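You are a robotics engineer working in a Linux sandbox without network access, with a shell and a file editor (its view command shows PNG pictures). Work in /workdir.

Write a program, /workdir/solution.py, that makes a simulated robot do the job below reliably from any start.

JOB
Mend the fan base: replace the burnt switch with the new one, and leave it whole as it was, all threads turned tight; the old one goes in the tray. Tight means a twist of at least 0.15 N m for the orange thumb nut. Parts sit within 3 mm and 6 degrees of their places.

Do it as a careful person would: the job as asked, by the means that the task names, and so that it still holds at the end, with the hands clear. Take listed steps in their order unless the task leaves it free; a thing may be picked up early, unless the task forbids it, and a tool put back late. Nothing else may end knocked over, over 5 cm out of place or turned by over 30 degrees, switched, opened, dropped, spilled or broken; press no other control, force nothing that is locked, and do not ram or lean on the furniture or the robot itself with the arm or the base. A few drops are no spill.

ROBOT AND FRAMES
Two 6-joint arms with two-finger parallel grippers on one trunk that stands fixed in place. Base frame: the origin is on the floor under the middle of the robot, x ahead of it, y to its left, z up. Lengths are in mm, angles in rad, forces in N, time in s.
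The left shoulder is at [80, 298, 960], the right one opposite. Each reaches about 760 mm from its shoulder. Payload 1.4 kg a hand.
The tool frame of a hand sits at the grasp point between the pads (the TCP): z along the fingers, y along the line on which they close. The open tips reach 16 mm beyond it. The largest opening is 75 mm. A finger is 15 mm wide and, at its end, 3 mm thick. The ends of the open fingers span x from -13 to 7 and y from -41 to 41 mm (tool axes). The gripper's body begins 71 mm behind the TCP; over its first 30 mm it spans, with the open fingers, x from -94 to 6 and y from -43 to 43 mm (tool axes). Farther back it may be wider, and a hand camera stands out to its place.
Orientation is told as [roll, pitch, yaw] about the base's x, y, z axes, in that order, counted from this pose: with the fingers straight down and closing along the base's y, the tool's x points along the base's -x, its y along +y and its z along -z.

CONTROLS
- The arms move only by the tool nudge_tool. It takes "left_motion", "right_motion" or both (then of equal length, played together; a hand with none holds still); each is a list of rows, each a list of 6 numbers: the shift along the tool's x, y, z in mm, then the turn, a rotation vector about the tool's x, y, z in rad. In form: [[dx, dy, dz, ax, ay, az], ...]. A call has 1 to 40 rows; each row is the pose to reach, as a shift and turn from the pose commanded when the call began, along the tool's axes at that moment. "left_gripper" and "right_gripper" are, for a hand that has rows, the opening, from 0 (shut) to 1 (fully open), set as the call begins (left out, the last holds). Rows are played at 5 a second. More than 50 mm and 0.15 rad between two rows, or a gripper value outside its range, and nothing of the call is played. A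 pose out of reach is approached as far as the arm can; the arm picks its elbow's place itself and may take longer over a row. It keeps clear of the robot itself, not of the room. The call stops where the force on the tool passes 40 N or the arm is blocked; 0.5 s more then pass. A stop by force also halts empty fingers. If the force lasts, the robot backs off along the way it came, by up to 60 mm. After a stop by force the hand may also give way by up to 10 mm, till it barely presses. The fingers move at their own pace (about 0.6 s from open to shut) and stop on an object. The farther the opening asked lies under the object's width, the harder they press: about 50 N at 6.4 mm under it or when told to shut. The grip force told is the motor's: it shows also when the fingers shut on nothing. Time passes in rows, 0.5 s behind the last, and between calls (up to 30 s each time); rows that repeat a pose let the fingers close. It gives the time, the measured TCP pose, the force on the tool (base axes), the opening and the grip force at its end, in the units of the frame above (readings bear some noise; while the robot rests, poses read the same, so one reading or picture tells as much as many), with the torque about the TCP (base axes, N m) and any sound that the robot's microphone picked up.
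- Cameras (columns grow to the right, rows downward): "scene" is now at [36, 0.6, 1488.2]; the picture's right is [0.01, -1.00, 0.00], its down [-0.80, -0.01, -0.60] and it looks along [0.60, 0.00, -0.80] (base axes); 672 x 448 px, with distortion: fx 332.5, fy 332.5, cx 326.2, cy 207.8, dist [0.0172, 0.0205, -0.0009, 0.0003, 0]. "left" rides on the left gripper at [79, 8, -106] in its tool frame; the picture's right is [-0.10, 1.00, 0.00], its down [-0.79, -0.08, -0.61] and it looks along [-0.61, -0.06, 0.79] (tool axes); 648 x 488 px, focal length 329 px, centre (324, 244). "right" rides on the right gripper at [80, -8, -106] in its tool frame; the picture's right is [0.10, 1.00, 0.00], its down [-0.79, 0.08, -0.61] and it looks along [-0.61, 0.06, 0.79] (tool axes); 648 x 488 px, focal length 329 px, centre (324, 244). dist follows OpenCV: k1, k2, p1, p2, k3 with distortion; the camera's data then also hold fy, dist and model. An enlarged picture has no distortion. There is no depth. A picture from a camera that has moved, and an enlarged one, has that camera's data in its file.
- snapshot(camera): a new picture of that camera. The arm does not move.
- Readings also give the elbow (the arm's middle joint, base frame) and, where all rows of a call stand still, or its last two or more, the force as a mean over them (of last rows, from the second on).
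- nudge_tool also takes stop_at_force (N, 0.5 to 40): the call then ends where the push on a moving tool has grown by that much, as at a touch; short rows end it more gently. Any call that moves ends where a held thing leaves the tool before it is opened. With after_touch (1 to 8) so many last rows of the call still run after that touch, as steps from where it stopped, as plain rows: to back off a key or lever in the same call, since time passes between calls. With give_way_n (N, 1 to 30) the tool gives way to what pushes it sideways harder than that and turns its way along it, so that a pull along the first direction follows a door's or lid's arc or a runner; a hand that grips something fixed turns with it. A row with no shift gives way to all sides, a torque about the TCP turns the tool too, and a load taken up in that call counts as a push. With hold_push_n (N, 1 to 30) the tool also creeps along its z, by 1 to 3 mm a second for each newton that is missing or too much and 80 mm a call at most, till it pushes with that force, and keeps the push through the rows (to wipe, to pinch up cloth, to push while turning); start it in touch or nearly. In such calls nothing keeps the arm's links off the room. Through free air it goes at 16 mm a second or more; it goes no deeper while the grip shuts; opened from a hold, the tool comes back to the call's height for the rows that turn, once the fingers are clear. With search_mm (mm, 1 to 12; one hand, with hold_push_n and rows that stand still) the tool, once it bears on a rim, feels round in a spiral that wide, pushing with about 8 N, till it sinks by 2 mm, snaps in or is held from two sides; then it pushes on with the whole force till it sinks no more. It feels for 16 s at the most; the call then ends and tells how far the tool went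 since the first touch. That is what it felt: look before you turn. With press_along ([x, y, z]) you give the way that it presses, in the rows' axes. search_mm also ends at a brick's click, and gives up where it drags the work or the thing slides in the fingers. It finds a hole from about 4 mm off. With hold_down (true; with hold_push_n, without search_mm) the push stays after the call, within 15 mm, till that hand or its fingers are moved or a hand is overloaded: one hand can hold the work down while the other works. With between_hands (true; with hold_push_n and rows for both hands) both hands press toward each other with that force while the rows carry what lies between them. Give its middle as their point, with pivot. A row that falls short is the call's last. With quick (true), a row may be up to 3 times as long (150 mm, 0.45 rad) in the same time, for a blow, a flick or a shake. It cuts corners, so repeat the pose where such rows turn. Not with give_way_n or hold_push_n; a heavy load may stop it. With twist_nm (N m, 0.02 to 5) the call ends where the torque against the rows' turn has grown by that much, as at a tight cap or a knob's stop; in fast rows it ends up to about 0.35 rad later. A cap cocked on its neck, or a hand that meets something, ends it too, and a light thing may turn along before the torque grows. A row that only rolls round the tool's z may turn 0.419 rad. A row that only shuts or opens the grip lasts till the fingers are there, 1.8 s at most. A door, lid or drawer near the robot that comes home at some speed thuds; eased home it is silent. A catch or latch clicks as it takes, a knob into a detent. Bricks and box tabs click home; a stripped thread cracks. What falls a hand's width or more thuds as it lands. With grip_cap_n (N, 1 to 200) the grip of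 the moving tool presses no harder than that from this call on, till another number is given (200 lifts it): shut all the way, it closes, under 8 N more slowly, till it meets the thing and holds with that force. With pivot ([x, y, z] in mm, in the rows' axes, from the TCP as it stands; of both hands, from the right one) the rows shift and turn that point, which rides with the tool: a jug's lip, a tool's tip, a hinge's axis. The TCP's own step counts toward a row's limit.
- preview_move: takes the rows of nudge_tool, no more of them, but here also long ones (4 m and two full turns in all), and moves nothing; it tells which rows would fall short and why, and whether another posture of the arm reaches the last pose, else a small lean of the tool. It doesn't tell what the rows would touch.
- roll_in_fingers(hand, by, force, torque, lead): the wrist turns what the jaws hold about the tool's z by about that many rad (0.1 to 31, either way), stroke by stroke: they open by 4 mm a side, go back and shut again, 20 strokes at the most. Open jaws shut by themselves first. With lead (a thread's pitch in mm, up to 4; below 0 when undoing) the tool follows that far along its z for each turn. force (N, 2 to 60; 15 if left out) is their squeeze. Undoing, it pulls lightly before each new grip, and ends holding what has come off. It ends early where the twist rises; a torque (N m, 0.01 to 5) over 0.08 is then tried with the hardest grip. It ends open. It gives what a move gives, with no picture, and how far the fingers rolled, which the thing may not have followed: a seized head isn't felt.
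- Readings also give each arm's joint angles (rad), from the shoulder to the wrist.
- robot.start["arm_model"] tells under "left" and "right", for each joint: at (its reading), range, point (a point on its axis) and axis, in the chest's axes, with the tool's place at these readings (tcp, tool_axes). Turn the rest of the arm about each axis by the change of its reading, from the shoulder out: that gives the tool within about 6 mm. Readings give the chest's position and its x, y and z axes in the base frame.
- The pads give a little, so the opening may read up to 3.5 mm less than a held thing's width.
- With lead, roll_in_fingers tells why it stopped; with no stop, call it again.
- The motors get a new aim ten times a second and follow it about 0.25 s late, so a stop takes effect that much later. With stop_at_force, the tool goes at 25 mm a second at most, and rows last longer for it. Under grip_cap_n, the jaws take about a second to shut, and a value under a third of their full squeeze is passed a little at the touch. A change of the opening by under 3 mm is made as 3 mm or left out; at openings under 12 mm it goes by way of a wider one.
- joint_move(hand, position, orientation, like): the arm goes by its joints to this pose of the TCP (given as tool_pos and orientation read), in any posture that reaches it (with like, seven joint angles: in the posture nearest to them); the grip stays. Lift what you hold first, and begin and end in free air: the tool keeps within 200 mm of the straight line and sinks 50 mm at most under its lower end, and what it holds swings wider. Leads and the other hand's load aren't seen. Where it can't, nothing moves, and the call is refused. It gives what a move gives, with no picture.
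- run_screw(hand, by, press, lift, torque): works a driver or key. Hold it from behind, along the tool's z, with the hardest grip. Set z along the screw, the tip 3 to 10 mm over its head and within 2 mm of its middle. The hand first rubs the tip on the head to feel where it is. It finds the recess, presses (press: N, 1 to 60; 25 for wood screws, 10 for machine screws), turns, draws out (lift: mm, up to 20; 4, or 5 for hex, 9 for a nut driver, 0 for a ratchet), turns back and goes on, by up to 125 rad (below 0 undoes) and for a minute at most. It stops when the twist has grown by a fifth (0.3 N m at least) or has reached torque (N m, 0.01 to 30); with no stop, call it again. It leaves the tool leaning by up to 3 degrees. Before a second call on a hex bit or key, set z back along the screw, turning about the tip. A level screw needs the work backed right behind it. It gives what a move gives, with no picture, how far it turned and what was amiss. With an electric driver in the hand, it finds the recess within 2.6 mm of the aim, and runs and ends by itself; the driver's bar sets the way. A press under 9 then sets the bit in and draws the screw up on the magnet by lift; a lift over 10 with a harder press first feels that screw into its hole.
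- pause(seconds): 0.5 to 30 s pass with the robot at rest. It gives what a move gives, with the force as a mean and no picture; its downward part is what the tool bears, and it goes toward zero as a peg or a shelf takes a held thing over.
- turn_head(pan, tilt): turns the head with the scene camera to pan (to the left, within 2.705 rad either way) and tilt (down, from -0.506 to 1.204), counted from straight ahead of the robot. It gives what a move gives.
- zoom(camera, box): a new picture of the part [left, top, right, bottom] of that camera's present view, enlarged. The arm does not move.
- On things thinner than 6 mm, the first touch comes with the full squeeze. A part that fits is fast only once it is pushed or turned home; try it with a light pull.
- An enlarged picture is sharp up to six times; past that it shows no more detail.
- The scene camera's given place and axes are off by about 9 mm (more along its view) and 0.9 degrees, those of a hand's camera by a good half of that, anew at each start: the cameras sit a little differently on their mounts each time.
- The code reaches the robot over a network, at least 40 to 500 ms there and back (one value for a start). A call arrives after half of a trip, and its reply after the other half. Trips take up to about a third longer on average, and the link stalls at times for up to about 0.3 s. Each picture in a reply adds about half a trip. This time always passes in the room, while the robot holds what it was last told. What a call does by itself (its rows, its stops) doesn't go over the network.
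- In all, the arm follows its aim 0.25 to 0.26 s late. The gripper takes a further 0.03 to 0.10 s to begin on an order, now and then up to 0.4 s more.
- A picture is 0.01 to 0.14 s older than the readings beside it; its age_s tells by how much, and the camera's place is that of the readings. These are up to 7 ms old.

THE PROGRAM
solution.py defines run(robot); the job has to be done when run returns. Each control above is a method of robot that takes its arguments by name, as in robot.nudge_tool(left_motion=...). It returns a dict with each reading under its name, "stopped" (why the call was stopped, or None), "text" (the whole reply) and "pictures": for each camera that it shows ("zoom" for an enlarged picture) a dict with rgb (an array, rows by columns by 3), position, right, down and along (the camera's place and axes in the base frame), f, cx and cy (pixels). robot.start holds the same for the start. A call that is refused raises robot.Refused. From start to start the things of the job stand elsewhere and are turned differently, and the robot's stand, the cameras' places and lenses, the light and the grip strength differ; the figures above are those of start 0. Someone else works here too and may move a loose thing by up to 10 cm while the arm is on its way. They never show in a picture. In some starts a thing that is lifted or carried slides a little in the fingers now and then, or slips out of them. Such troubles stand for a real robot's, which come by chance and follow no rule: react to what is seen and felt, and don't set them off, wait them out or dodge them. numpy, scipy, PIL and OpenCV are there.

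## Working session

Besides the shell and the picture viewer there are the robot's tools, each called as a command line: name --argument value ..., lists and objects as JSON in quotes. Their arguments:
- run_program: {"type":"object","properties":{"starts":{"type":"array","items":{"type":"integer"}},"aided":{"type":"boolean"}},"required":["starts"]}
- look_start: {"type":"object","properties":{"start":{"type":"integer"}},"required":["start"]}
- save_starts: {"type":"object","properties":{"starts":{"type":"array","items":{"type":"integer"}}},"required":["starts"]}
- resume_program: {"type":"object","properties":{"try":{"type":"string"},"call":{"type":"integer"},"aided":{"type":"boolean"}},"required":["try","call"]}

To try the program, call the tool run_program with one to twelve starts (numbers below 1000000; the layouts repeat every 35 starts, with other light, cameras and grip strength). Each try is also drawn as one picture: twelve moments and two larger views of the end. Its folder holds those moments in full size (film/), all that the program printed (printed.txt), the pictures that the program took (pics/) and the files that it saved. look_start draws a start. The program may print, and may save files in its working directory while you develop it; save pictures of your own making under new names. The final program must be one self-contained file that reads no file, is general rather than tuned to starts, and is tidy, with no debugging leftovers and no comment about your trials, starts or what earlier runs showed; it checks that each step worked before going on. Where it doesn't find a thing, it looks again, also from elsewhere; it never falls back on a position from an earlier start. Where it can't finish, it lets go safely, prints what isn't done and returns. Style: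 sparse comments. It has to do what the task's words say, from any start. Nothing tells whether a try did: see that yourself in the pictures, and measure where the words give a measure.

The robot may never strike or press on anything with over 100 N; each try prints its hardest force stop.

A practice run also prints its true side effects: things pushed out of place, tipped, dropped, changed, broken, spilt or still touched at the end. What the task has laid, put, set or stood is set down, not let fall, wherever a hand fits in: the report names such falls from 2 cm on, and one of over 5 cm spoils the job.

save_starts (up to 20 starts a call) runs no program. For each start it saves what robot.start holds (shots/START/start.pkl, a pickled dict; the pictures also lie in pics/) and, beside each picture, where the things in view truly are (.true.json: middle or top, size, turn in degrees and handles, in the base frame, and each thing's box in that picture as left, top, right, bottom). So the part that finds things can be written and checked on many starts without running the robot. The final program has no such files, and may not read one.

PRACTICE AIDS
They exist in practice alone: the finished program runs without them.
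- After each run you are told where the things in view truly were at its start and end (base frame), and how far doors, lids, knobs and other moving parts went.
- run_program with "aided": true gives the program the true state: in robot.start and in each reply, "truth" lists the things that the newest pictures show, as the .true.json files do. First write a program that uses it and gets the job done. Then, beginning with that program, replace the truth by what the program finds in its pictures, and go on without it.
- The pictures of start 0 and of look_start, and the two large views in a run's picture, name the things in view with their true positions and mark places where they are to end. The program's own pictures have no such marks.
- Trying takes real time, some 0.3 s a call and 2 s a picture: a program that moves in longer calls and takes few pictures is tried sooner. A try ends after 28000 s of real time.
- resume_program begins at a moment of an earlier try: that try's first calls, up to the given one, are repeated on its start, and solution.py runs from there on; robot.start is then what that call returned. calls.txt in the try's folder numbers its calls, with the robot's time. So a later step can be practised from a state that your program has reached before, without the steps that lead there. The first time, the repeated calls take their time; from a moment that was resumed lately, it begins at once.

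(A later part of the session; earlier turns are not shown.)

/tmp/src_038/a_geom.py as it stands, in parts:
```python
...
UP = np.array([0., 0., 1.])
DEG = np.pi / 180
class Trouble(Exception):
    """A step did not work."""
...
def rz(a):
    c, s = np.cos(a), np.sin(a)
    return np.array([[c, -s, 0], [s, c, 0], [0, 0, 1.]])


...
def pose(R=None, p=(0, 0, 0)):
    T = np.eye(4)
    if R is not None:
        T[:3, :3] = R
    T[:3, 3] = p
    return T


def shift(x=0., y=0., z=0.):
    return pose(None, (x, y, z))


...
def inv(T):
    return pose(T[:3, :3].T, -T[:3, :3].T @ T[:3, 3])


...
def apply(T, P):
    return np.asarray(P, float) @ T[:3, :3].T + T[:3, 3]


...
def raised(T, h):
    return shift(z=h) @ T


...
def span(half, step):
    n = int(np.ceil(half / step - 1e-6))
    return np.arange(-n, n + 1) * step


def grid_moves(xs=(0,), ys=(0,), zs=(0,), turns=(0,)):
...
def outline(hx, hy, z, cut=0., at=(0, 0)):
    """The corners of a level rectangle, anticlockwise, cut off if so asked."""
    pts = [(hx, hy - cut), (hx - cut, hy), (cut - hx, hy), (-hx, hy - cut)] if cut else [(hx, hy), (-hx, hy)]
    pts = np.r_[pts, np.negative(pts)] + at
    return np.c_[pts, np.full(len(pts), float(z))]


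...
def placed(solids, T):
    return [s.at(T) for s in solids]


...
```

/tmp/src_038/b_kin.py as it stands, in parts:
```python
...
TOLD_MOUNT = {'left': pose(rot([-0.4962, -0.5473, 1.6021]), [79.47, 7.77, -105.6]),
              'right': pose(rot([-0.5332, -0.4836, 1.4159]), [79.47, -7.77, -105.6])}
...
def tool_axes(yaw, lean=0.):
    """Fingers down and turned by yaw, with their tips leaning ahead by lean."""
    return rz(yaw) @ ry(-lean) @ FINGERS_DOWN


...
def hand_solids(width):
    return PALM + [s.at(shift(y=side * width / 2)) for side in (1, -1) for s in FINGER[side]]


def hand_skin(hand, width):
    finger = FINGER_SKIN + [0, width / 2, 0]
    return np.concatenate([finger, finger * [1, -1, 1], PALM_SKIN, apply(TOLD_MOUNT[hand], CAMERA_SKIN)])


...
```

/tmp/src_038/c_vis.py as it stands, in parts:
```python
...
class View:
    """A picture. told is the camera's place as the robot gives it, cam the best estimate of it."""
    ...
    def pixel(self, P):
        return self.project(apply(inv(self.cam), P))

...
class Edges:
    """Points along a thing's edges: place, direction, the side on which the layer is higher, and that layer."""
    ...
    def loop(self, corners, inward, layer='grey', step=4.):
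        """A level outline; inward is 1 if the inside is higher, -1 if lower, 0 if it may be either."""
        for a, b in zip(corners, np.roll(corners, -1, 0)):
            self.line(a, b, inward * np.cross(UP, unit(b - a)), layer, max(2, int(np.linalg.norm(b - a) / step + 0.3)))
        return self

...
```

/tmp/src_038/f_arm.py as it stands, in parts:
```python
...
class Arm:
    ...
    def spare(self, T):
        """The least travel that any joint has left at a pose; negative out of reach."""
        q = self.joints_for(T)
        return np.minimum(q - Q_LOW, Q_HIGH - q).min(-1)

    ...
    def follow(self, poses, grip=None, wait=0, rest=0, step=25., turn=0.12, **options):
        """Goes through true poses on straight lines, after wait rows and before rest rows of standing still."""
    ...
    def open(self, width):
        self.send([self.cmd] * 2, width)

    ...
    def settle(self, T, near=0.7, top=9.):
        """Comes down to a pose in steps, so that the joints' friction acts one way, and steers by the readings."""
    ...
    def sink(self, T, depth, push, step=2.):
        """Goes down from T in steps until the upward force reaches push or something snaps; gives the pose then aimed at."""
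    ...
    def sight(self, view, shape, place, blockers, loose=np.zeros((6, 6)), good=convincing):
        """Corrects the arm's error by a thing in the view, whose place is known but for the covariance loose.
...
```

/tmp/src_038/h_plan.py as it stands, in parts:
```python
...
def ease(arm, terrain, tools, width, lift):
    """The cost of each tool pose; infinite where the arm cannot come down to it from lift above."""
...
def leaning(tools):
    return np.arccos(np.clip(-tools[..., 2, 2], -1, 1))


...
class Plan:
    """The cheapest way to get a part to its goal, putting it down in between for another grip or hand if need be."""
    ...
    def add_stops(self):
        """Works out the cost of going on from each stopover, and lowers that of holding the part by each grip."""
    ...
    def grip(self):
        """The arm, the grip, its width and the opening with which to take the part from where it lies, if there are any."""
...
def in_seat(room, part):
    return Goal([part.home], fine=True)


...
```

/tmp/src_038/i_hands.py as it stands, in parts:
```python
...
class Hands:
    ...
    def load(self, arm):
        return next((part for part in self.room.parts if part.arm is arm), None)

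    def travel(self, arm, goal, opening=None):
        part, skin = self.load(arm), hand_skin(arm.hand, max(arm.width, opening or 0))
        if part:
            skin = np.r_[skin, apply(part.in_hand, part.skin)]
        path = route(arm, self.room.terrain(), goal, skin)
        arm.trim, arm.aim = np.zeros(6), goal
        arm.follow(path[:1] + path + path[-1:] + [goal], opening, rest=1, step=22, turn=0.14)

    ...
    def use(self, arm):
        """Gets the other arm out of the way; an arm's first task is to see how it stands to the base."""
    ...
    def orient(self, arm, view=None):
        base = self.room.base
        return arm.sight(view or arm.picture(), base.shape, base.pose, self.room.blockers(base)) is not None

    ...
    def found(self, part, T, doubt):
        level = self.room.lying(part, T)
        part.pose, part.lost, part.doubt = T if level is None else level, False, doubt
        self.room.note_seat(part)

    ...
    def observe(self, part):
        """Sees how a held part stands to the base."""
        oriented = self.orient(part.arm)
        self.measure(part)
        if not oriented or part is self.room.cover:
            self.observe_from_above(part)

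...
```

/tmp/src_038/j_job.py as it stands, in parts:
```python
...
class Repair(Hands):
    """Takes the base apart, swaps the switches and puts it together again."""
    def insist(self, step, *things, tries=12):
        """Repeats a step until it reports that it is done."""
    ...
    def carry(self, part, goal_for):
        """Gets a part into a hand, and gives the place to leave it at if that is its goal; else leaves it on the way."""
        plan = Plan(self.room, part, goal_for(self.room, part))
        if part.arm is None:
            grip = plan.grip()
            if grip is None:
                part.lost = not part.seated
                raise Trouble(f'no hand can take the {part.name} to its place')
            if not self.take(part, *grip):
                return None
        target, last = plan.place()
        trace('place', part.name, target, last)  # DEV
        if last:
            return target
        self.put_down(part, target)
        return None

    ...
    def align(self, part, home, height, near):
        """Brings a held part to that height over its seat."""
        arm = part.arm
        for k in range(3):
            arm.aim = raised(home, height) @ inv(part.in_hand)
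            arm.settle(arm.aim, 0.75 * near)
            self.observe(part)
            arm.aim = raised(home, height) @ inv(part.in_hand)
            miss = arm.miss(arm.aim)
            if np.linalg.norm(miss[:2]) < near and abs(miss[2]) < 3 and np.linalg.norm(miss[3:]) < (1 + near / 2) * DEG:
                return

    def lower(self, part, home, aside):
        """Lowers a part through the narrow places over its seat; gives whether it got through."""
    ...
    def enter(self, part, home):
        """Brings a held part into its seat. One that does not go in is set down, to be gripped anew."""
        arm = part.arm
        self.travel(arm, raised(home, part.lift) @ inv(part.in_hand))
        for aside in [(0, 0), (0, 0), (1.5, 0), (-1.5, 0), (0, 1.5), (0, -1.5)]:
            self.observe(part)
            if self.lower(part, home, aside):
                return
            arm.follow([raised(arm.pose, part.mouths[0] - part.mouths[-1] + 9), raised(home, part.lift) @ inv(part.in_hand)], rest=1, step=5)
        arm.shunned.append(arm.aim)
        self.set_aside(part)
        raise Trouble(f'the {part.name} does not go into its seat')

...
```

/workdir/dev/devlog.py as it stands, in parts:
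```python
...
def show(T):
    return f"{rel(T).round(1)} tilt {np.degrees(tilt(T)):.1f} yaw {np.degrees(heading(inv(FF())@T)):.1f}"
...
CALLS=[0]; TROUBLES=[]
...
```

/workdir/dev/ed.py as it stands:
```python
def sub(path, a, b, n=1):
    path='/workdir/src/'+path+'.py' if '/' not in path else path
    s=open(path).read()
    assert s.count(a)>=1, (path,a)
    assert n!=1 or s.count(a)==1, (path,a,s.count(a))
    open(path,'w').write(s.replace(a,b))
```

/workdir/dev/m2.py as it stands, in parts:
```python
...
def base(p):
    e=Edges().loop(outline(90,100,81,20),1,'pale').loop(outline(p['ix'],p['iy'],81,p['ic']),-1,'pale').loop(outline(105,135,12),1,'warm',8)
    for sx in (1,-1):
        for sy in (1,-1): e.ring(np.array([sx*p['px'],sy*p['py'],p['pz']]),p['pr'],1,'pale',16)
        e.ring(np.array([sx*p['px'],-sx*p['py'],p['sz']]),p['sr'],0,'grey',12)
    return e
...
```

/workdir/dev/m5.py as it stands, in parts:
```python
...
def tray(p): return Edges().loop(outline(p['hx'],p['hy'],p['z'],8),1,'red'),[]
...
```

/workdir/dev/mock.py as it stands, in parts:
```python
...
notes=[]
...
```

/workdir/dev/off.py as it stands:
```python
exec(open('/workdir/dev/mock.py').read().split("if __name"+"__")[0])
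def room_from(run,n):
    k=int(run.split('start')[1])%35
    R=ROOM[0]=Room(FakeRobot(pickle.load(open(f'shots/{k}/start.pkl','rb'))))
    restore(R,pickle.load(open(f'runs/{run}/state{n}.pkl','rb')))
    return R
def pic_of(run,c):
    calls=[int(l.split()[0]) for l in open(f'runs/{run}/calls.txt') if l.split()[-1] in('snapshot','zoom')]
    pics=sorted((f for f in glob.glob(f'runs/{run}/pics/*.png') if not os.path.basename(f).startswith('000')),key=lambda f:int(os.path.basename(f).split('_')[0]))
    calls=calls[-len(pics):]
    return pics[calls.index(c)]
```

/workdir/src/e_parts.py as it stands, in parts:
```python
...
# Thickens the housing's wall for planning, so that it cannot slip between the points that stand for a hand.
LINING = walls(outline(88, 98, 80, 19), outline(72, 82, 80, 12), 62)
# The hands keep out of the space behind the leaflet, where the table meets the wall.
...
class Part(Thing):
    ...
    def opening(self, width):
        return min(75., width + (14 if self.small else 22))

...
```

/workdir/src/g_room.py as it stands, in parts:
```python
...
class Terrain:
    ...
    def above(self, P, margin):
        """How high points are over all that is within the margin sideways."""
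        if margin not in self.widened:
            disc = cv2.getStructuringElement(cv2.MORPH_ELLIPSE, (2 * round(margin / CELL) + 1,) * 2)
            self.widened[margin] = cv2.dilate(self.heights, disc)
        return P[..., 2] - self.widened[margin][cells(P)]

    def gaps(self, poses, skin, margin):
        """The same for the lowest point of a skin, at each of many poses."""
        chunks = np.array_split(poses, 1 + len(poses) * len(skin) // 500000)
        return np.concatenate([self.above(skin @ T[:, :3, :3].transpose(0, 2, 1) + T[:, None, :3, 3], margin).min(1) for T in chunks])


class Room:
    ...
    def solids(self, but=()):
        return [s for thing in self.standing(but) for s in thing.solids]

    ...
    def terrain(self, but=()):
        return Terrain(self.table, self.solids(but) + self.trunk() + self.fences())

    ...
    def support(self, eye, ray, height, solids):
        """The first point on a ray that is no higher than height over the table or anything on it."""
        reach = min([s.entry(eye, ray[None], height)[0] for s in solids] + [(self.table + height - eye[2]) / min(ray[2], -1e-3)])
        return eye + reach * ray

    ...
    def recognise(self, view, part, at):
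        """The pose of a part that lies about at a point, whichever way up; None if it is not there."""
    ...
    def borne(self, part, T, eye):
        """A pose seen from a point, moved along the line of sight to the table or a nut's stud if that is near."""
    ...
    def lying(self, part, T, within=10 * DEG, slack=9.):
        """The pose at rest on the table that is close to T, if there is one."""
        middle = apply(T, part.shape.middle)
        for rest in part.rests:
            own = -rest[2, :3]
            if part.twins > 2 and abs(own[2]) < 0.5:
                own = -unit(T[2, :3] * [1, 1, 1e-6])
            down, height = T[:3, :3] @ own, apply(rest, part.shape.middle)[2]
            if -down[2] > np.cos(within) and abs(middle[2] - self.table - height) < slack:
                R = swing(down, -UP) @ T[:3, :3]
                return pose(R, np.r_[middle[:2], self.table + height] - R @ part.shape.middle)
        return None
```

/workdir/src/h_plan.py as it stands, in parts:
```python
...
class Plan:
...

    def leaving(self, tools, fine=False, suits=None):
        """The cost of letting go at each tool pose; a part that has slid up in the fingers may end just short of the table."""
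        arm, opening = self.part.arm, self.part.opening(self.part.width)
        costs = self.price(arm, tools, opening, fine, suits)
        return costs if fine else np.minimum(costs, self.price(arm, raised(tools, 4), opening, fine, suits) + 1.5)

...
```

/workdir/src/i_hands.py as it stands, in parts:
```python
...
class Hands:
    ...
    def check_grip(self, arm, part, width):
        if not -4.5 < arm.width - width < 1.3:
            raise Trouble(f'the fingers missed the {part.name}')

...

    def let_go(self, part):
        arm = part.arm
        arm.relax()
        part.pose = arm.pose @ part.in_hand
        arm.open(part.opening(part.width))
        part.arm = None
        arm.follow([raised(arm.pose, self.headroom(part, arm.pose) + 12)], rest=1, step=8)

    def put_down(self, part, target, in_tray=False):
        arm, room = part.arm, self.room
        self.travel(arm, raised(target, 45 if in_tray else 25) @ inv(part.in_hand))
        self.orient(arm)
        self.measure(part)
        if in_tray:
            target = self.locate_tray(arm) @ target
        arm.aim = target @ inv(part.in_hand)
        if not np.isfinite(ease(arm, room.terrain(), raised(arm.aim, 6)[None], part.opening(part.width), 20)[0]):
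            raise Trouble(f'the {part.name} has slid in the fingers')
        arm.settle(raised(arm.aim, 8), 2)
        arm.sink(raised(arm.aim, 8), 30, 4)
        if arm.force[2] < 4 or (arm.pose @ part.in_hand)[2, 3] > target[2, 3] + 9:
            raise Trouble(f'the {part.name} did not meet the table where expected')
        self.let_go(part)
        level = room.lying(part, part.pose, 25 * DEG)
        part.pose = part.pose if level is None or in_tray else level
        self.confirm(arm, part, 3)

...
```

```bash
cd /workdir; python - <<'EOF'
exec(open('/workdir/dev/ed.py').read())
sub('h_plan','''    def leaving(self, tools''','''    def drag(self):
        """For a part that lies too tightly to be gripped: the arm, the tool pose with the shut tips on it, and where to drag it."""
        part = self.part
        skin, body = apply(part.pose, part.skin), apply(part.pose, part.shape.solids[0].corners)
        ways = np.array([way for way in grid_moves(span(42, 7), span(42, 7))[:, :3, 3] if 10 < np.linalg.norm(way) < 45])
        passed = skin + np.linspace(0.2, 1, 5)[:, None, None, None] * ways[:, None] + 4 * UP
        costs = 60 * (self.terrain.above(passed, 0) < 0).mean(2).max(0) + 6 * (self.terrain.above(passed[-1], 14) < 0).mean(1)
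        take = self.costs(np.array([shift(*way) @ part.pose for way in ways])) + self.held
        costs += np.minimum(take.min((1, 2)) - self.held.min(), 5) + np.linalg.norm(ways, axis=1) / 50
        top = np.r_[body.mean(0)[:2], body[:, 2].max()]
        tools = shift(*top) @ np.array([pose(tool_axes(yaw * 15 * DEG, lean)) for yaw in range(24) for lean in span(0.6, 0.15)]) @ shift(-1, 0, -16)
        best = (np.inf, None)
        for k, arm in itertools.product(np.argsort(costs)[:12], self.arms):
            eases = np.max([ease(arm, self.terrain, shift(*t * ways[k] - 3 * UP) @ tools, 0, 40) for t in (0, 0.5, 1)], 0) + leaning(tools) ** 2
            best = min(best, (costs[k] + eases.min(), arm, tools[eases.argmin()], ways[k]), key=lambda choice: choice[0])
        if best[1] is None:
            raise Trouble(f'no hand can reach the {part.name}')
        return best[1:]

    def leaving(self, tools''')
sub('i_hands','''    def let_go(self, part):''','''    def drag(self, part, arm, tool, way):
        """Presses lightly on a part with the shut fingers and slides it along."""
        self.use(arm)
        self.travel(arm, raised(tool, 30), 0)
        self.orient(arm)
        arm.aim = raised(tool, 6)
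        arm.settle(arm.aim, 1.5, 24)
        arm.follow([shift(*way) @ arm.sink(arm.aim, 22, 6)], rest=1, step=3)
        part.pose = shift(*way) @ part.pose
        arm.follow([raised(arm.pose, 55)], rest=1, step=8)
        arm.open(75)

    def let_go(self, part):''')
sub('j_job','''                part.lost = not part.seated
                raise Trouble(f'no hand can take the {part.name} to its place')
''','''                part.lost = not part.seated
                if part.seated or not part.small or np.isinf(plan.held.min()):
                    raise Trouble(f'no hand can take the {part.name} to its place')
                self.drag(part, *plan.drag())
                return None
''')
sub('j_job','''        for aside in [(0, 0), (0, 0), (1.5, 0), (-1.5, 0), (0, 1.5), (0, -1.5)]:
            self.observe(part)
            if self.lower(part, home, aside):
                return
            arm.follow([raised(arm.pose, part.mouths[0] - part.mouths[-1] + 9), raised(home, part.lift) @ inv(part.in_hand)], rest=1, step=5)
''','''        self.observe(part)
        for aside in [(0, 0), (0, 0), (1.5, 0), (-1.5, 0), (0, 1.5), (0, -1.5)]:
            if self.lower(part, home, aside):
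                return
            arm.follow([raised(arm.pose, part.mouths[0] - part.mouths[-1] + 9)], rest=1, step=4)
        arm.follow([raised(home, part.lift) @ inv(part.in_hand)], rest=1, step=5)
''')
sub('g_room','''        """The pose at rest on the table that is close to T, if there is one."""
        middle = apply(T, part.shape.middle)
        for rest in part.rests:''','''        """The pose at rest on the table, or on the floor of the base or the tray, that is close to T, if there is one."""
        middle = apply(T, part.shape.middle)
        floor = self.support(middle + 30 * UP, -UP, 0, self.base.solids + self.tray.solids)[2] if part.small else self.table
        for rest in part.rests if floor < self.table + 25 else []:''')
sub('g_room','abs(middle[2] - self.table - height) < slack','abs(middle[2] - floor - height) < slack')
sub('g_room','np.r_[middle[:2], self.table + height]','np.r_[middle[:2], floor + height]')
sub('i_hands',"part.pose = part.pose if level is None or in_tray else level","part.pose = part.pose if level is None else level")
sub('i_hands',"if not -4.5 < arm.width - width < 1.3:","if not -4.5 < arm.width - width < 1.3:")
EOF
diff /tmp/src_033/j_job.py src/j_job.py | head -60; grep -n "def entry" -A16 src/a_geom.py; grep -n "def grid_moves" -A8 src/a_geom.py
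```

```text
34c34,37
<                 raise Trouble(f'no hand can take the {part.name} to its place')
---
>                 if part.seated or not part.small or np.isinf(plan.held.min()):
>                     raise Trouble(f'no hand can take the {part.name} to its place')
>                 self.drag(part, *plan.drag())
>                 return None
91c94
<         return off[2] < mouth - 1 and np.linalg.norm(off[:2]) < 3 if nut else off[2] < mouth / 2
---
>         return off[2] < mouth and np.linalg.norm(off[:2]) < 7 if nut else off[2] < mouth / 2
101c104,105
<             arm.follow([raised(arm.pose, part.mouths[0] - part.mouths[-1] + 9)], step=4)
---
>             arm.follow([raised(arm.pose, part.mouths[0] - part.mouths[-1] + 9)], rest=1, step=4)
>         arm.follow([raised(home, part.lift) @ inv(part.in_hand)], rest=1, step=5)
103d106
<         arm.follow([raised(home, part.lift) @ inv(part.in_hand)], rest=1, step=8)
177:    def entry(self, eye, rays, slack=0.):
178-        """After how many of its lengths each ray meets the body; infinite if it misses."""
179-        a = self.planes[:, :3] @ eye + self.planes[:, 3] - slack
180-        b = rays @ self.planes[:, :3].T
181-        t = -a / np.where(np.abs(b) < 1e-9, 1e-9, b)
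182-        enter = np.where(b < 0, t, 0).max(-1)
183-        return np.where(enter < np.where(b >= 0, t, np.inf).min(-1), enter, np.inf)
184-
185-    def hides(self, eye, P, slack=0.):
186-        return self.entry(eye, P - eye, slack) < 1
187-
188-    def skin(self, step):
189-        """Points all over the surface."""
190-        pts = [self.corners]
191-        for a, b, c in self.corners[ConvexHull(self.corners).simplices]:
192-            n = int(np.ceil(max(np.linalg.norm(b - a), np.linalg.norm(c - a), np.linalg.norm(c - b)) / step))
193-            i, j = np.triu_indices(n + 1)
146:def grid_moves(xs=(0,), ys=(0,), zs=(0,), turns=(0,)):
147-    g = np.array(np.meshgrid(xs, ys, zs, turns, indexing='ij'), float).reshape(4, -1)
148-    M = np.tile(np.eye(4), (g.shape[1], 1, 1))
149-    M[:, :3, 3] = g[:3].T
150-    M[:, 0, 0] = M[:, 1, 1] = np.cos(g[3])
151-    M[:, 1, 0], M[:, 0, 1] = np.sin(g[3]), -np.sin(g[3])
152-    return M
153-
154-
```

```bash
cd /workdir; cat dev/mkx.sh; cat > dev/t18.py <<'EOF'
exec(open('/workdir/dev/off.py').read())
R=room_from('038_start64',6); p=R.new; p.lost=True
v=View(load(pic_of('038_start64',476))); A=R.arms[0]
A.reading=v.told@inv(TOLD_MOUNT[A.hand]); v.cam=A.pose@A.mount; v.hand=placed(hand_solids(75),inv(A.mount))
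T=R.recognise(v,p,apply(R.base.pose,[-52,-40,30])); print(show(T)); T=R.borne(p,T,v.cam[:3,3]); print(show(T),apply(inv(R.base.pose)@T,p.shape.middle)); J=Repair(R); J.found(p,T,4); print(show(p.pose))
t=time.time(); plan=Plan(R,p,in_seat(R,p)); g=plan.grip(); print(g,time.time()-t)
t=time.time(); arm,tool,way=plan.drag(); print(arm.hand,show(tool),np.degrees(leaning(tool)),R.base.pose[:3,:3].T@way,time.time()-t)
p.pose=shift(*way)@p.pose; g=Plan(R,p,in_seat(R,p)).grip(); print(g, notes)
EOF
python dev/t18.py
```

```text
#!/bin/sh
# mkx.sh experiment.py [state.pkl] : src + devlog + experiment (defines go(robot,R,J))
cd /workdir
cat src/*.py dev/devlog.py > solution.py
echo "RESUME='$2'" >> solution.py
cat $1 >> solution.py
cat >> solution.py <<'F'
def run(robot):
    robot=Counted(robot)
    R=ROOM[0]=Room(robot); J=Repair(R)
    if RESUME:
        restore(R,pickle.load(open(RESUME,'rb'))); resync_all(R)
    try: go(robot,R,J)
    except Exception as e:
        log(traceback.format_exc()); print('failed',CALLS[0],repr(e))
F
[-59.9 -41.2  23.9] tilt 90.4 yaw 30.9
[-61.7 -37.1  30.7] tilt 90.4 yaw 30.9 [-54.09 -38.    30.7 ]
[-61.7 -37.1  30.7] tilt 90.0 yaw 30.6
None 5.753042459487915
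left [-52.7 -41.2  53.7] tilt 162.8 yaw 29.4 17.188733853924703 [ 7.21 20.93  0.  ] 0.2395169734954834
(<__main__.Arm object at 0x7f976323dbe0>, array([[-0.98, -0.02, -0.17,  9.48],
       [ 0.17, -0.14, -0.98, 13.44],
       [ 0.  , -0.99,  0.14,  2.93],
       [ 0.  ,  0.  ,  0.  ,  1.  ]]), np.float64(23.3), np.float64(31.299999999999997)) ['new:lV-10(17.9)']
```

```bash
cd /workdir; cat >> dev/t18.py <<'EOF'
p.pose=shift(*-way)@p.pose
F=R.base.pose
xs=np.arange(-14,57,7); ys=np.arange(0,71,7)
ways=np.array([F[:3,:3]@[x,y,0] for x in xs for y in ys])
take=(plan.costs(np.array([shift(*w)@p.pose for w in ways]))+plan.held).min((1,2)).reshape(len(xs),-1)
print(plan.held.min()); print(ys); 
for x,r in zip(xs,take): print(x,r.round(1))
EOF
python dev/t18.py | tail -13
```

```text
0.22314749351778496
[ 0  7 14 21 28 35 42 49 56 63 70]
-14 [inf inf inf inf inf inf inf inf inf inf inf]
-7 [inf inf inf inf inf inf inf inf inf inf inf]
0 [inf inf inf inf inf inf inf inf inf inf inf]
7 [ inf  inf  inf  inf 17.5  inf  inf  inf  inf  inf  inf]
14 [12.2  inf  inf  inf 16.  14.5  inf  inf  inf  inf  inf]
21 [inf inf inf inf inf inf inf inf inf inf inf]
28 [inf inf inf inf inf inf inf inf inf inf inf]
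35 [inf inf inf inf inf inf inf inf inf inf inf]
42 [inf inf inf inf inf inf inf inf inf inf inf]
49 [inf inf inf inf inf inf inf inf inf inf inf]
56 [inf inf inf inf inf inf inf inf inf inf inf]
```

```bash
cd /workdir; sed -n 78,111p src/b_kin.py; grep -n "def walls" -A8 src/a_geom.py; cat >> dev/t18.py <<'EOF'
print('----')
P=shift(*F[:3,:3]@[7,40,0])@p.pose
for arm in R.arms:
  for g,(G,w) in enumerate(zip(p.grips,p.widths)):
    T=(P@G)[None]
    if T[0,2,2]>-0.8 or abs(T[0,2,1])>.4 or not p.usable[g]: continue
    skin=hand_skin(arm.hand,p.opening(w)); tips,body=skin[skin[:,2]>-12],skin[skin[:,2]<=-12]
    ab=plan.terrain.above(apply(T[0],body),0); k=ab.argmin()
    print(arm.hand,w,'lean',round(np.degrees(np.arcsin(-T[0,2,0]))),'xdir',(F[:3,:3].T@T[0,:3,0]).round(1),'spare',arm.spare(T).round(2),'tips',plan.terrain.gaps(T,tips,2).round(1),'body',ab[k].round(1),body[k].round(),apply(inv(F)@T[0],body[k]).round(),'held',plan.held[R.arms.index(arm),g].round(1))
EOF
python dev/t18.py | sed -n '/----/,$p' | awk 'NR%3==0' | head -50
```

```text
def jacobian(hand, q):
    """The tool's motion, in its own axes, for each joint's."""
    back = inv(forward(hand, q))
    return np.array([untwist(back @ T) / 1e-4 for T in forward(hand, q + 1e-4 * np.eye(6))]).T


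# z, the back edge's x, and the thickness
FINGER_PROFILE = [(16., -4.5, 3.), (-10., -30., 7.5), (-34., -55., 17.), (-49., -92., 25.), (-66., -94., 25.)]


def finger_piece(a, b, side):
    return Solid([(x, side * y, z) for z, back, thick in (a, b) for x in (back, 6.5) for y in (0, thick)])


def finger_skin():
    z = np.r_[16:-34:-4, -34:-49:-2.5, -49:-66:-8]
    heights, backs, thicknesses = np.transpose(FINGER_PROFILE[::-1])
    return np.concatenate([np.c_[x, y, z] for x in (np.interp(z, heights, backs), 6.5 + 0 * z)
                           for y in (np.interp(z, heights, thicknesses), 0 * z)])


FINGER = {side: [finger_piece(a, b, side) for a, b in zip(FINGER_PROFILE, FINGER_PROFILE[1:])] for side in (1, -1)}
FINGER_SKIN = finger_skin()
PALM = [block(50, 45, -101, -62, (-44, 0)), post(32, -170, -101, (-44, 0))]
PALM_SKIN = np.concatenate([s.skin(24) for s in PALM + [block(50, 8, -128, -112, (30, 0))]])
CAMERA_SKIN = block(15, 11, -17, 1).skin(16)
SIGHT_LINE = np.linspace([12, 0, 2], [80, 0, -106], 14)


def hand_solids(width):
    return PALM + [s.at(shift(y=side * width / 2)) for side in (1, -1) for s in FINGER[side]]


217:def walls(outer, inner, depth):
218-    sides = [np.array([outer[i - 1], outer[i], inner[i - 1], inner[i]]) for i in range(len(outer))]
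219-    return [Solid(np.r_[top, top - depth * UP]) for top in sides]
220-
221-
222-def placed(solids, T):
223-    return [s.at(T) for s in solids]
224-
225-
left 34.0 lean 30 xdir [-0.4  0.7 -0.5] spare [0.73] tips [-55.1] body -30.8 [  6. -32. -12.] [-82.  -3.  49.] held 9.6
left 34.0 lean 15 xdir [-0.5  0.8 -0.3] spare [1.02] tips [-54.1] body -27.1 [  6. -32. -12.] [-79.  -7.  53.] held 9.4
left 34.0 lean 0 xdir [-0.5  0.9  0. ] spare [0.65] tips [-52.8] body -24.8 [  6. -32. -12.] [-76. -13.  55.] held 9.4
left 34.0 lean -15 xdir [-0.5  0.8  0.3] spare [0.26] tips [-51.3] body -24.2 [  6. -32. -12.] [-73. -18.  56.] held 9.5
left 34.0 lean -30 xdir [-0.4  0.7  0.5] spare [-0.33] tips [-49.6] body -42.5 [-92.  24. -49.] [ 32. -84.  37.] held 5.2
left 34.0 lean 30 xdir [ 0.4 -0.7 -0.5] spare [-0.75] tips [-49.6] body -11.5 [-32.  32. -12.] [-82.  -3.  68.] held 9.0
left 34.0 lean 15 xdir [ 0.5 -0.8 -0.3] spare [-0.66] tips [-51.3] body -17.1 [-32.  32. -12.] [-86.   5.  63.] held 9.0
left 34.0 lean 0 xdir [ 0.5 -0.9 -0. ] spare [-0.58] tips [-52.8] body -24.8 [-32.  32. -12.] [-90.  11.  55.] held 9.2
left 34.0 lean -15 xdir [ 0.5 -0.8  0.3] spare [-0.52] tips [-54.1] body -34.2 [-32.  24. -12.] [-86.  20.  46.] held 9.2
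left 34.0 lean -30 xdir [ 0.4 -0.7  0.5] spare [-0.49] tips [-55.1] body -47.5 [-49. -24. -28.] [-57.  66.  41.] held 9.9
left 23.3 lean 30 xdir [ 0.7  0.4 -0.5] spare [-0.24] tips [-49.6] body -11.5 [-32. -27. -12.] [-80.  14.  68.] held 9.6
left 23.3 lean 15 xdir [ 0.8  0.5 -0.3] spare [-0.08] tips [-46.4] body -17.1 [-32. -27. -12.] [-88.   9.  63.] held 9.2
left 23.3 lean 0 xdir [ 0.9  0.5 -0. ] spare [0.05] tips [-48.8] body -24.8 [-32. -19. -12.] [-90.  -2.  55.] held 9.3
left 23.3 lean -15 xdir [0.8 0.5 0.3] spare [0.16] tips [-51.3] body -34.2 [-32.  27. -12.] [-72. -44.  46.] held 9.6
left 23.3 lean -30 xdir [0.7 0.4 0.5] spare [0.26] tips [-53.6] body -44.6 [-32.  27. -12.] [-74. -45.  35.] held 9.9
left 23.3 lean 30 xdir [-0.7 -0.4 -0.5] spare [0.84] tips [-48.2] body -30.8 [  6.  27. -12.] [-81.  13.  49.] held 9.0
left 23.3 lean 15 xdir [-0.8 -0.5 -0.3] spare [0.89] tips [-46.4] body -27.1 [  6.  27. -12.] [-76.  16.  53.] held 9.0
left 23.3 lean 0 xdir [-0.9 -0.5  0. ] spare [0.71] tips [-40.8] body -20.8 [  6.  29. -16.] [-72.  21.  59.] held 9.7
left 23.3 lean -15 xdir [-0.8 -0.5  0.3] spare [0.49] tips [3.4] body -14.8 [-86.  42. -46.] [11. 86. 65.] held 9.8
left 23.3 lean -30 xdir [-0.7 -0.4  0.5] spare [0.23] tips [-49.6] body -42.5 [-92.  44. -49.] [21. 93. 37.] held 10.1
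right 34.0 lean 30 xdir [-0.4  0.7 -0.5] spare [-0.36] tips [-55.1] body -30.8 [  6. -32. -12.] [-82.  -3.  49.] held 9.3
right 34.0 lean 15 xdir [-0.5  0.8 -0.3] spare [-0.03] tips [-54.1] body -27.1 [  6. -32. -12.] [-79.  -7.  53.] held 9.2
right 34.0 lean 0 xdir [-0.5  0.9  0. ] spare [0.15] tips [-52.8] body -24.8 [  6. -32. -12.] [-76. -13.  55.] held 9.1
right 34.0 lean -15 xdir [-0.5  0.8  0.3] spare [0.23] tips [-51.3] body -24.2 [  6. -32. -12.] [-73. -18.  56.] held 9.2
right 34.0 lean -30 xdir [-0.4  0.7  0.5] spare [0.3] tips [-49.6] body -42.5 [-92.  24. -49.] [ 32. -84.  37.] held 5.4
right 34.0 lean 30 xdir [ 0.4 -0.7 -0.5] spare [0.43] tips [-49.6] body -11.5 [-32.  32. -12.] [-82.  -3.  68.] held 9.0
right 34.0 lean 15 xdir [ 0.5 -0.8 -0.3] spare [0.23] tips [-51.3] body -17.1 [-32.  32. -12.] [-86.   5.  63.] held 8.9
right 34.0 lean 0 xdir [ 0.5 -0.9 -0. ] spare [-0.36] tips [-52.8] body -24.8 [-32.  32. -12.] [-90.  11.  55.] held 8.9
right 34.0 lean -15 xdir [ 0.5 -0.8  0.3] spare [-0.36] tips [-54.1] body -34.2 [-32.  24. -12.] [-86.  20.  46.] held 9.0
right 34.0 lean -30 xdir [ 0.4 -0.7  0.5] spare [-0.36] tips [-55.1] body -47.5 [-49. -24. -28.] [-57.  66.  41.] held 9.3
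right 23.3 lean 30 xdir [ 0.7  0.4 -0.5] spare [-0.84] tips [-49.6] body -11.5 [-32. -27. -12.] [-80.  14.  68.] held 9.0
right 23.3 lean 15 xdir [ 0.8  0.5 -0.3] spare [-0.78] tips [-46.4] body -17.1 [-32. -27. -12.] [-88.   9.  63.] held 9.0
right 23.3 lean 0 xdir [ 0.9  0.5 -0. ] spare [-0.73] tips [-48.8] body -24.8 [-32. -19. -12.] [-90.  -2.  55.] held 9.0
right 23.3 lean -15 xdir [0.8 0.5 0.3] spare [-0.71] tips [-51.3] body -34.2 [-32.  27. -12.] [-72. -44.  46.] held 9.1
right 23.3 lean -30 xdir [0.7 0.4 0.5] spare [-0.71] tips [-53.6] body -44.6 [-32.  27. -12.] [-74. -45.  35.] held 9.3
right 23.3 lean 30 xdir [-0.7 -0.4 -0.5] spare [0.92] tips [-48.2] body -30.8 [  6.  27. -12.] [-81.  13.  49.] held 9.0
right 23.3 lean 15 xdir [-0.8 -0.5 -0.3] spare [0.43] tips [-46.4] body -27.1 [  6.  27. -12.] [-76.  16.  53.] held 8.9
right 23.3 lean 0 xdir [-0.9 -0.5  0. ] spare [-0.36] tips [-40.8] body -20.8 [  6.  29. -16.] [-72.  21.  59.] held 8.9
right 23.3 lean -15 xdir [-0.8 -0.5  0.3] spare [-0.36] tips [3.4] body -14.8 [-86.  42. -46.] [11. 86. 65.] held 9.0
right 23.3 lean -30 xdir [-0.7 -0.4  0.5] spare [-0.39] tips [-49.6] body -42.5 [-92.  44. -49.] [21. 93. 37.] held 9.2
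```

```bash
cd /workdir; cat > dev/t19.py <<'EOF'
exec(open('/workdir/dev/off.py').read())
R=room_from('038_start64',6); ims=[]
for c,a in((463,1),(475,0)):
    v=View(load(pic_of('038_start64',c))); A=R.arms[a]
    A.reading=v.reading=v.told@inv(TOLD_MOUNT[A.hand]); v.cam=A.pose@A.mount; v.hand=placed(hand_solids(75 if a==0 else 30),inv(A.mount))
    A.doubt*=3
    for _ in range(2): A.sight(v,R.base.shape,R.base.pose,[])
    s=2; im=cv2.resize(v.rgb,None,fx=s,fy=s,interpolation=cv2.INTER_CUBIC)
    for o,col in((outline(86.8,96.8,22.5,18.4),(255,0,0)),(outline(72,82,22.5,12),(0,0,255)),(outline(86.8,96.8,50,18.4),(0,200,0))):
        e=Edges().loop(o,0,step=5)
        for u in v.pixel(apply(R.base.pose,e.P)): cv2.circle(im,tuple(int(x) for x in (u+.5)*s),1,col,-1)
    ims.append(im[:600,100:1200] if a else im[50:750,100:1200])
cv2.imwrite('/tmp/m.png',np.vstack(ims)[...,::-1])
EOF
python dev/t19.py
```

```text
(no output)
```

View /tmp/m.png

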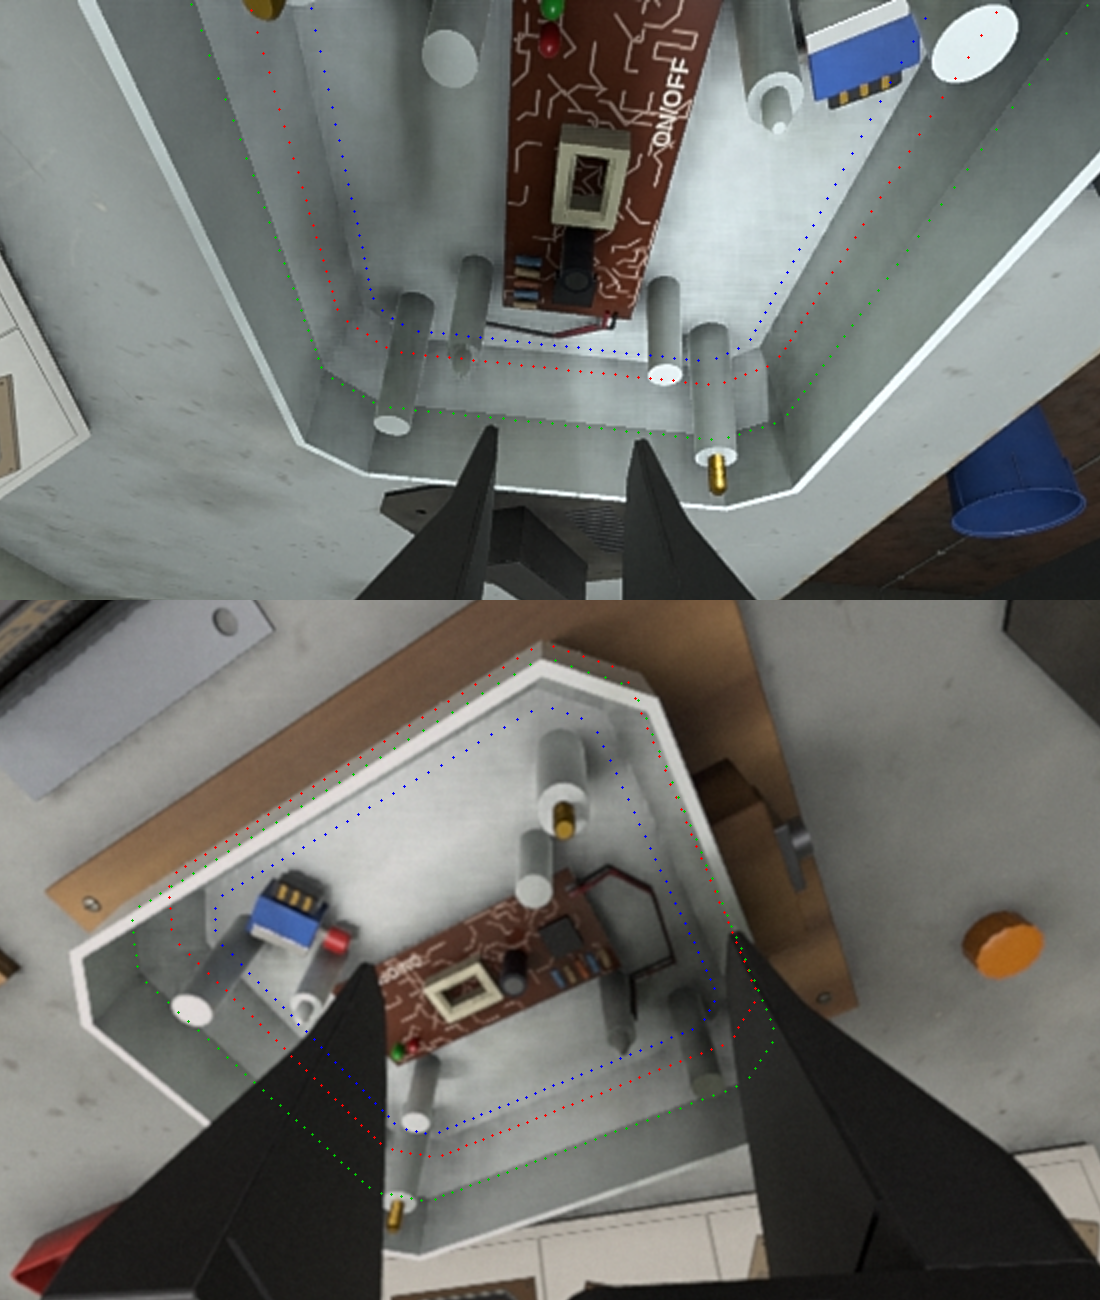

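```bash
cd /workdir; python - <<'EOF'
exec(open('/workdir/dev/ed.py').read())
sub('e_parts',"outline(72, 82, 80, 12), 62)","outline(82, 92, 80, 16), 62)")
s=open('dev/t18.py').read().split("print('----')")[0]
open('dev/t18.py','w').write(s)
EOF
python dev/t18.py
```

```text
[-59.9 -41.2  23.9] tilt 90.4 yaw 30.9
[-61.7 -37.1  30.7] tilt 90.4 yaw 30.9 [-54.09 -38.    30.7 ]
[-61.7 -37.1  30.7] tilt 90.0 yaw 30.6
None 5.6235432624816895
left [-55.2 -41.7  54.4] tilt 171.4 yaw 44.4 8.594366926962365 [ 7.21 20.93  0.  ] 0.2535400390625
(<__main__.Arm object at 0x7f078c769be0>, array([[-1.  ,  0.  , -0.09, -0.9 ],
       [ 0.09,  0.  , -1.  , 12.63],
       [ 0.  , -1.  ,  0.  ,  4.6 ],
       [ 0.  ,  0.  ,  0.  ,  1.  ]]), np.float64(23.3), np.float64(37.3)) ['new:lV-5(13.9)']
0.22314749351778496
[ 0  7 14 21 28 35 42 49 56 63 70]
-14 [inf inf inf inf inf inf inf inf inf inf inf]
-7 [inf inf inf inf inf inf inf inf inf inf inf]
0 [ inf  inf  inf 14.5 16.3 17.5  inf  inf  inf  inf  inf]
7 [ inf  inf  inf 14.4 13.3 16.1 16.6  inf  inf 14.4 17.1]
14 [11.2  inf  inf  inf 16.  12.4 16.9  inf  inf  inf 13.1]
21 [inf inf inf inf inf inf inf inf inf inf inf]
28 [inf inf inf inf inf inf inf inf inf inf inf]
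35 [inf inf inf inf inf inf inf inf inf inf inf]
42 [inf inf inf inf inf inf inf inf inf inf inf]
49 [inf inf inf inf inf inf inf inf inf inf inf]
56 [inf inf inf inf inf inf inf inf inf inf inf]
```

```bash
cd /workdir; python - <<'EOF'
exec(open('/workdir/dev/ed.py').read())
sub('h_plan',"costs += np.minimum(take.min((1, 2)) - self.held.min(), 5) + np.linalg.norm(ways, axis=1) / 50","costs += 0.5 * np.minimum(take.min((1, 2)), 26) + np.linalg.norm(ways, axis=1) / 50")
EOF
cat > dev/t20.py <<'EOF'
exec(open('/workdir/dev/off.py').read())
run=sys.argv[1]; R=room_from(run,6); p=R.new; p.lost=False; F=R.base.pose
rng=np.random.default_rng(1); plan=Plan(R,p,in_seat(R,p)); plan.add_stops(); ter=R.terrain([p]); n=0
while n<24:
    k=rng.integers(len(p.rests)); x,y=rng.uniform(-72,72),rng.uniform(-82,82); yaw=rng.uniform(0,6.28)
    fl=R.support(apply(F,[x,y,100]),-UP,0,R.base.solids)[2]-R.table
    if fl>32: continue
    rest=p.rests[k]; rest=shift(*-apply(rest,p.shape.middle)[:2])@rest
    p.pose=F@shift(x,y,fl)@pose(rz(yaw))@rest
    if ter.above(apply(p.pose,p.skin),0).min()<-1.5 or (np.abs(apply(inv(F)@p.pose,p.skin)[:,:2])>(78,88)).any(): continue
    n+=1; out=f'{k} {x:4.0f} {y:4.0f} {fl:.0f} {np.degrees(yaw):4.0f}:'
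    for _ in range(3):
        notes.clear(); g=plan.grip()
        if g is not None: out+=' '+notes[-1]; break
        try: arm,tool,way=plan.drag()
        except Trouble as e: out+=' NO REACH'; break
        out+=f' drag{(F[:3,:3].T@way)[:2].round()}'; p.pose=shift(*way)@p.pose
    print(out,flush=True)
EOF
python dev/t20.py 038_start64 > /tmp/a.txt & python dev/t20.py 038_start40 > /tmp/b.txt; wait; paste /tmp/a.txt /tmp/b.txt | column -t -s $'\t'
```

```text
bash: column: command not found
```

```bash
cd /workdir; paste /tmp/a.txt /tmp/b.txt | awk -F'\t' '{printf "%-80s %s\n",$1,substr($2,index($2,":")+1)}'
```

```text
4  -63   23 22  307: drag[14. -7.] drag[ -0. -14.] drag[ -0. -14.]                new:rV20(6.9)
4  -18  -30 31  249: new:lV42(18.4)                                               drag[ 10. -10.] drag[  5. -15.] drag[-5. 15.]
1   53   22 22  292: new:lV35(16.8)                                               drag[ 20. -29.] new:l45(14.8)
1    6  -50 31  358: new:rV15(11.5)                                               new:rV9(19.8)
3   60   31 22  180: drag[ -7. -14.] drag[ -0. -14.] drag[ 0. 14.]                new:r10(12.0)
2   -2  -47 31   48: new:rV25(13.5)                                               drag[ -5. -15.] drag[  0. -20.] drag[  5. -15.]
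0    1   47 31  106: new:l-0(1.4)                                                 new:rV15(13.6)
3  -14  -34 31  305: new:rV45(18.0)                                               new:r25(4.9)
4   18   32 31  188: new:rV42(24.8)                                               new:lV45(19.5)
1   44   21 22  131: new:lV25(14.9)                                               new:rV0(15.4)
3   38  -78 22  161: drag[-14.   7.] drag[-14.   0.] drag[-14.   0.]              drag[-20.  10.] drag[-20.  -0.] drag[20.  0.]
2   52   38 22  217: drag[-14. -35.] new:r30(11.6)                                drag[-14. -35.] new:r30(13.3)
3   -7   75 22  343: new:rV45(23.5)                                               new:rV45(28.2)
4  -59   16 22   94: drag[ 14. -14.] new:rV55(11.9)                               new:rV-30(23.1)
0  -53  -19 22  122: new:lV-5(5.4)                                                new:rV5(7.8)
4  -59   22 22  222: new:lV42(19.4)                                               new:rV-28(23.3)
2   64  -25 22  272: new:lV30(16.3)                                               new:rV35(18.9)
4  -64  -19 22  202: new:lV-30(14.7)                                              new:rV-30(14.4)
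4   21   14 31   23: new:lV45(11.8)                                               new:rV45(12.5)
4   20  -74 22   25: new:lV42(26.6)                                               drag[-10.  10.] new:lV45(22.2)
0  -33   13 22  290: new:l5(0.7)                                                  new:r20(1.5)
3  -46   21 22   71: drag[ -7. -14.] drag[ -0. -14.] drag[ -0. -14.]              drag[-10. -10.] drag[  5. -15.] drag[-5. 15.]
1    6  -47 31  280: new:rV15(13.1)                                               new:rV-5(14.5)
4   59    2 22  109: drag[-7. 14.] drag[ -0. -14.] drag[ 0. 14.]                  drag[ -5. -15.] drag[-5. 15.] new:lV50(21.0)
```

```bash
cd /workdir; cat > dev/exp7.py <<'EOF'
def go(robot,R,J):
    CALLS[0]=476
    p=R.new; p.lost=True; p.pose=R.base.pose@shift(-50,-40,30)
    R.arms[0].resting=False; R.arms[1].resting=True
    J.insist(J.put_back,p)
    print('done',CALLS[0],TROUBLES)
EOF
sh dev/mkx.sh dev/exp7.py /workdir/runs/038_start64/state6.pkl; sed -n 474,478p runs/038_start64/calls.txt
```

```text
474 904.7 s nudge_tool
475 904.9 s snapshot
476 905.3 s zoom
477 914.8 s nudge_tool
478 915.7 s nudge_tool
```

resume_program --try "038_start64" --call 476 --aided true

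```text
start 64: the program ran to its end; ended at 1189 s after 209 calls; force stops 0; side effects: none; picture: runs/039_start64/film.png
truly, at the start (base frame, mm): black base cover middle [430.0, 100.0, 838.0], turned -90.0 degrees; new switch middle [520.0, -93.0, 748.0], turned -46.0 degrees; orange thumb nut middle [374.0, 168.0, 828.0], turned -90.0 degrees; orange thumb nut middle [486.0, 32.0, 828.0], turned -90.0 degrees; scrap top [520.0, -200.0, 744.0], turned -90.0 degrees; switch block middle [320.0, -140.0, 745.0], turned -90.0 degrees; tray middle [520.0, -200.0, 754.0], turned -90.0 degrees
truly, at the end (base frame, mm): battery carrier middle [259.0, 45.0, 747.0], turned -90.0 degrees; slim battery middle [259.0, 45.0, 769.0], turned -90.0 degrees; black base cover middle [424.0, 427.0, 762.0], turned -60.0 degrees; new switch middle [430.0, 90.0, 784.0], turned -90.0 degrees; orange thumb nut middle [358.0, 282.0, 748.0], turned 18.0 degrees; orange thumb nut middle [534.0, 296.0, 748.0], turned -73.0 degrees; burnt switch middle [522.0, -198.0, 755.0], turned -180.0 degrees; scrap top [520.0, -200.0, 744.0], turned -90.0 degrees; switch block middle [320.0, -140.0, 745.0], turned -90.0 degrees; leaflet middle [732.0, 100.0, 873.0], turned -105.0 degrees; tray middle [520.0, -200.0, 754.0], turned -90.0 degrees; bulb housing middle [410.0, -748.0, 781.0], turned -65.0 degrees; bulb housing middle [410.0, -830.0, 781.0], turned -105.0 degrees
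done 683 []
```

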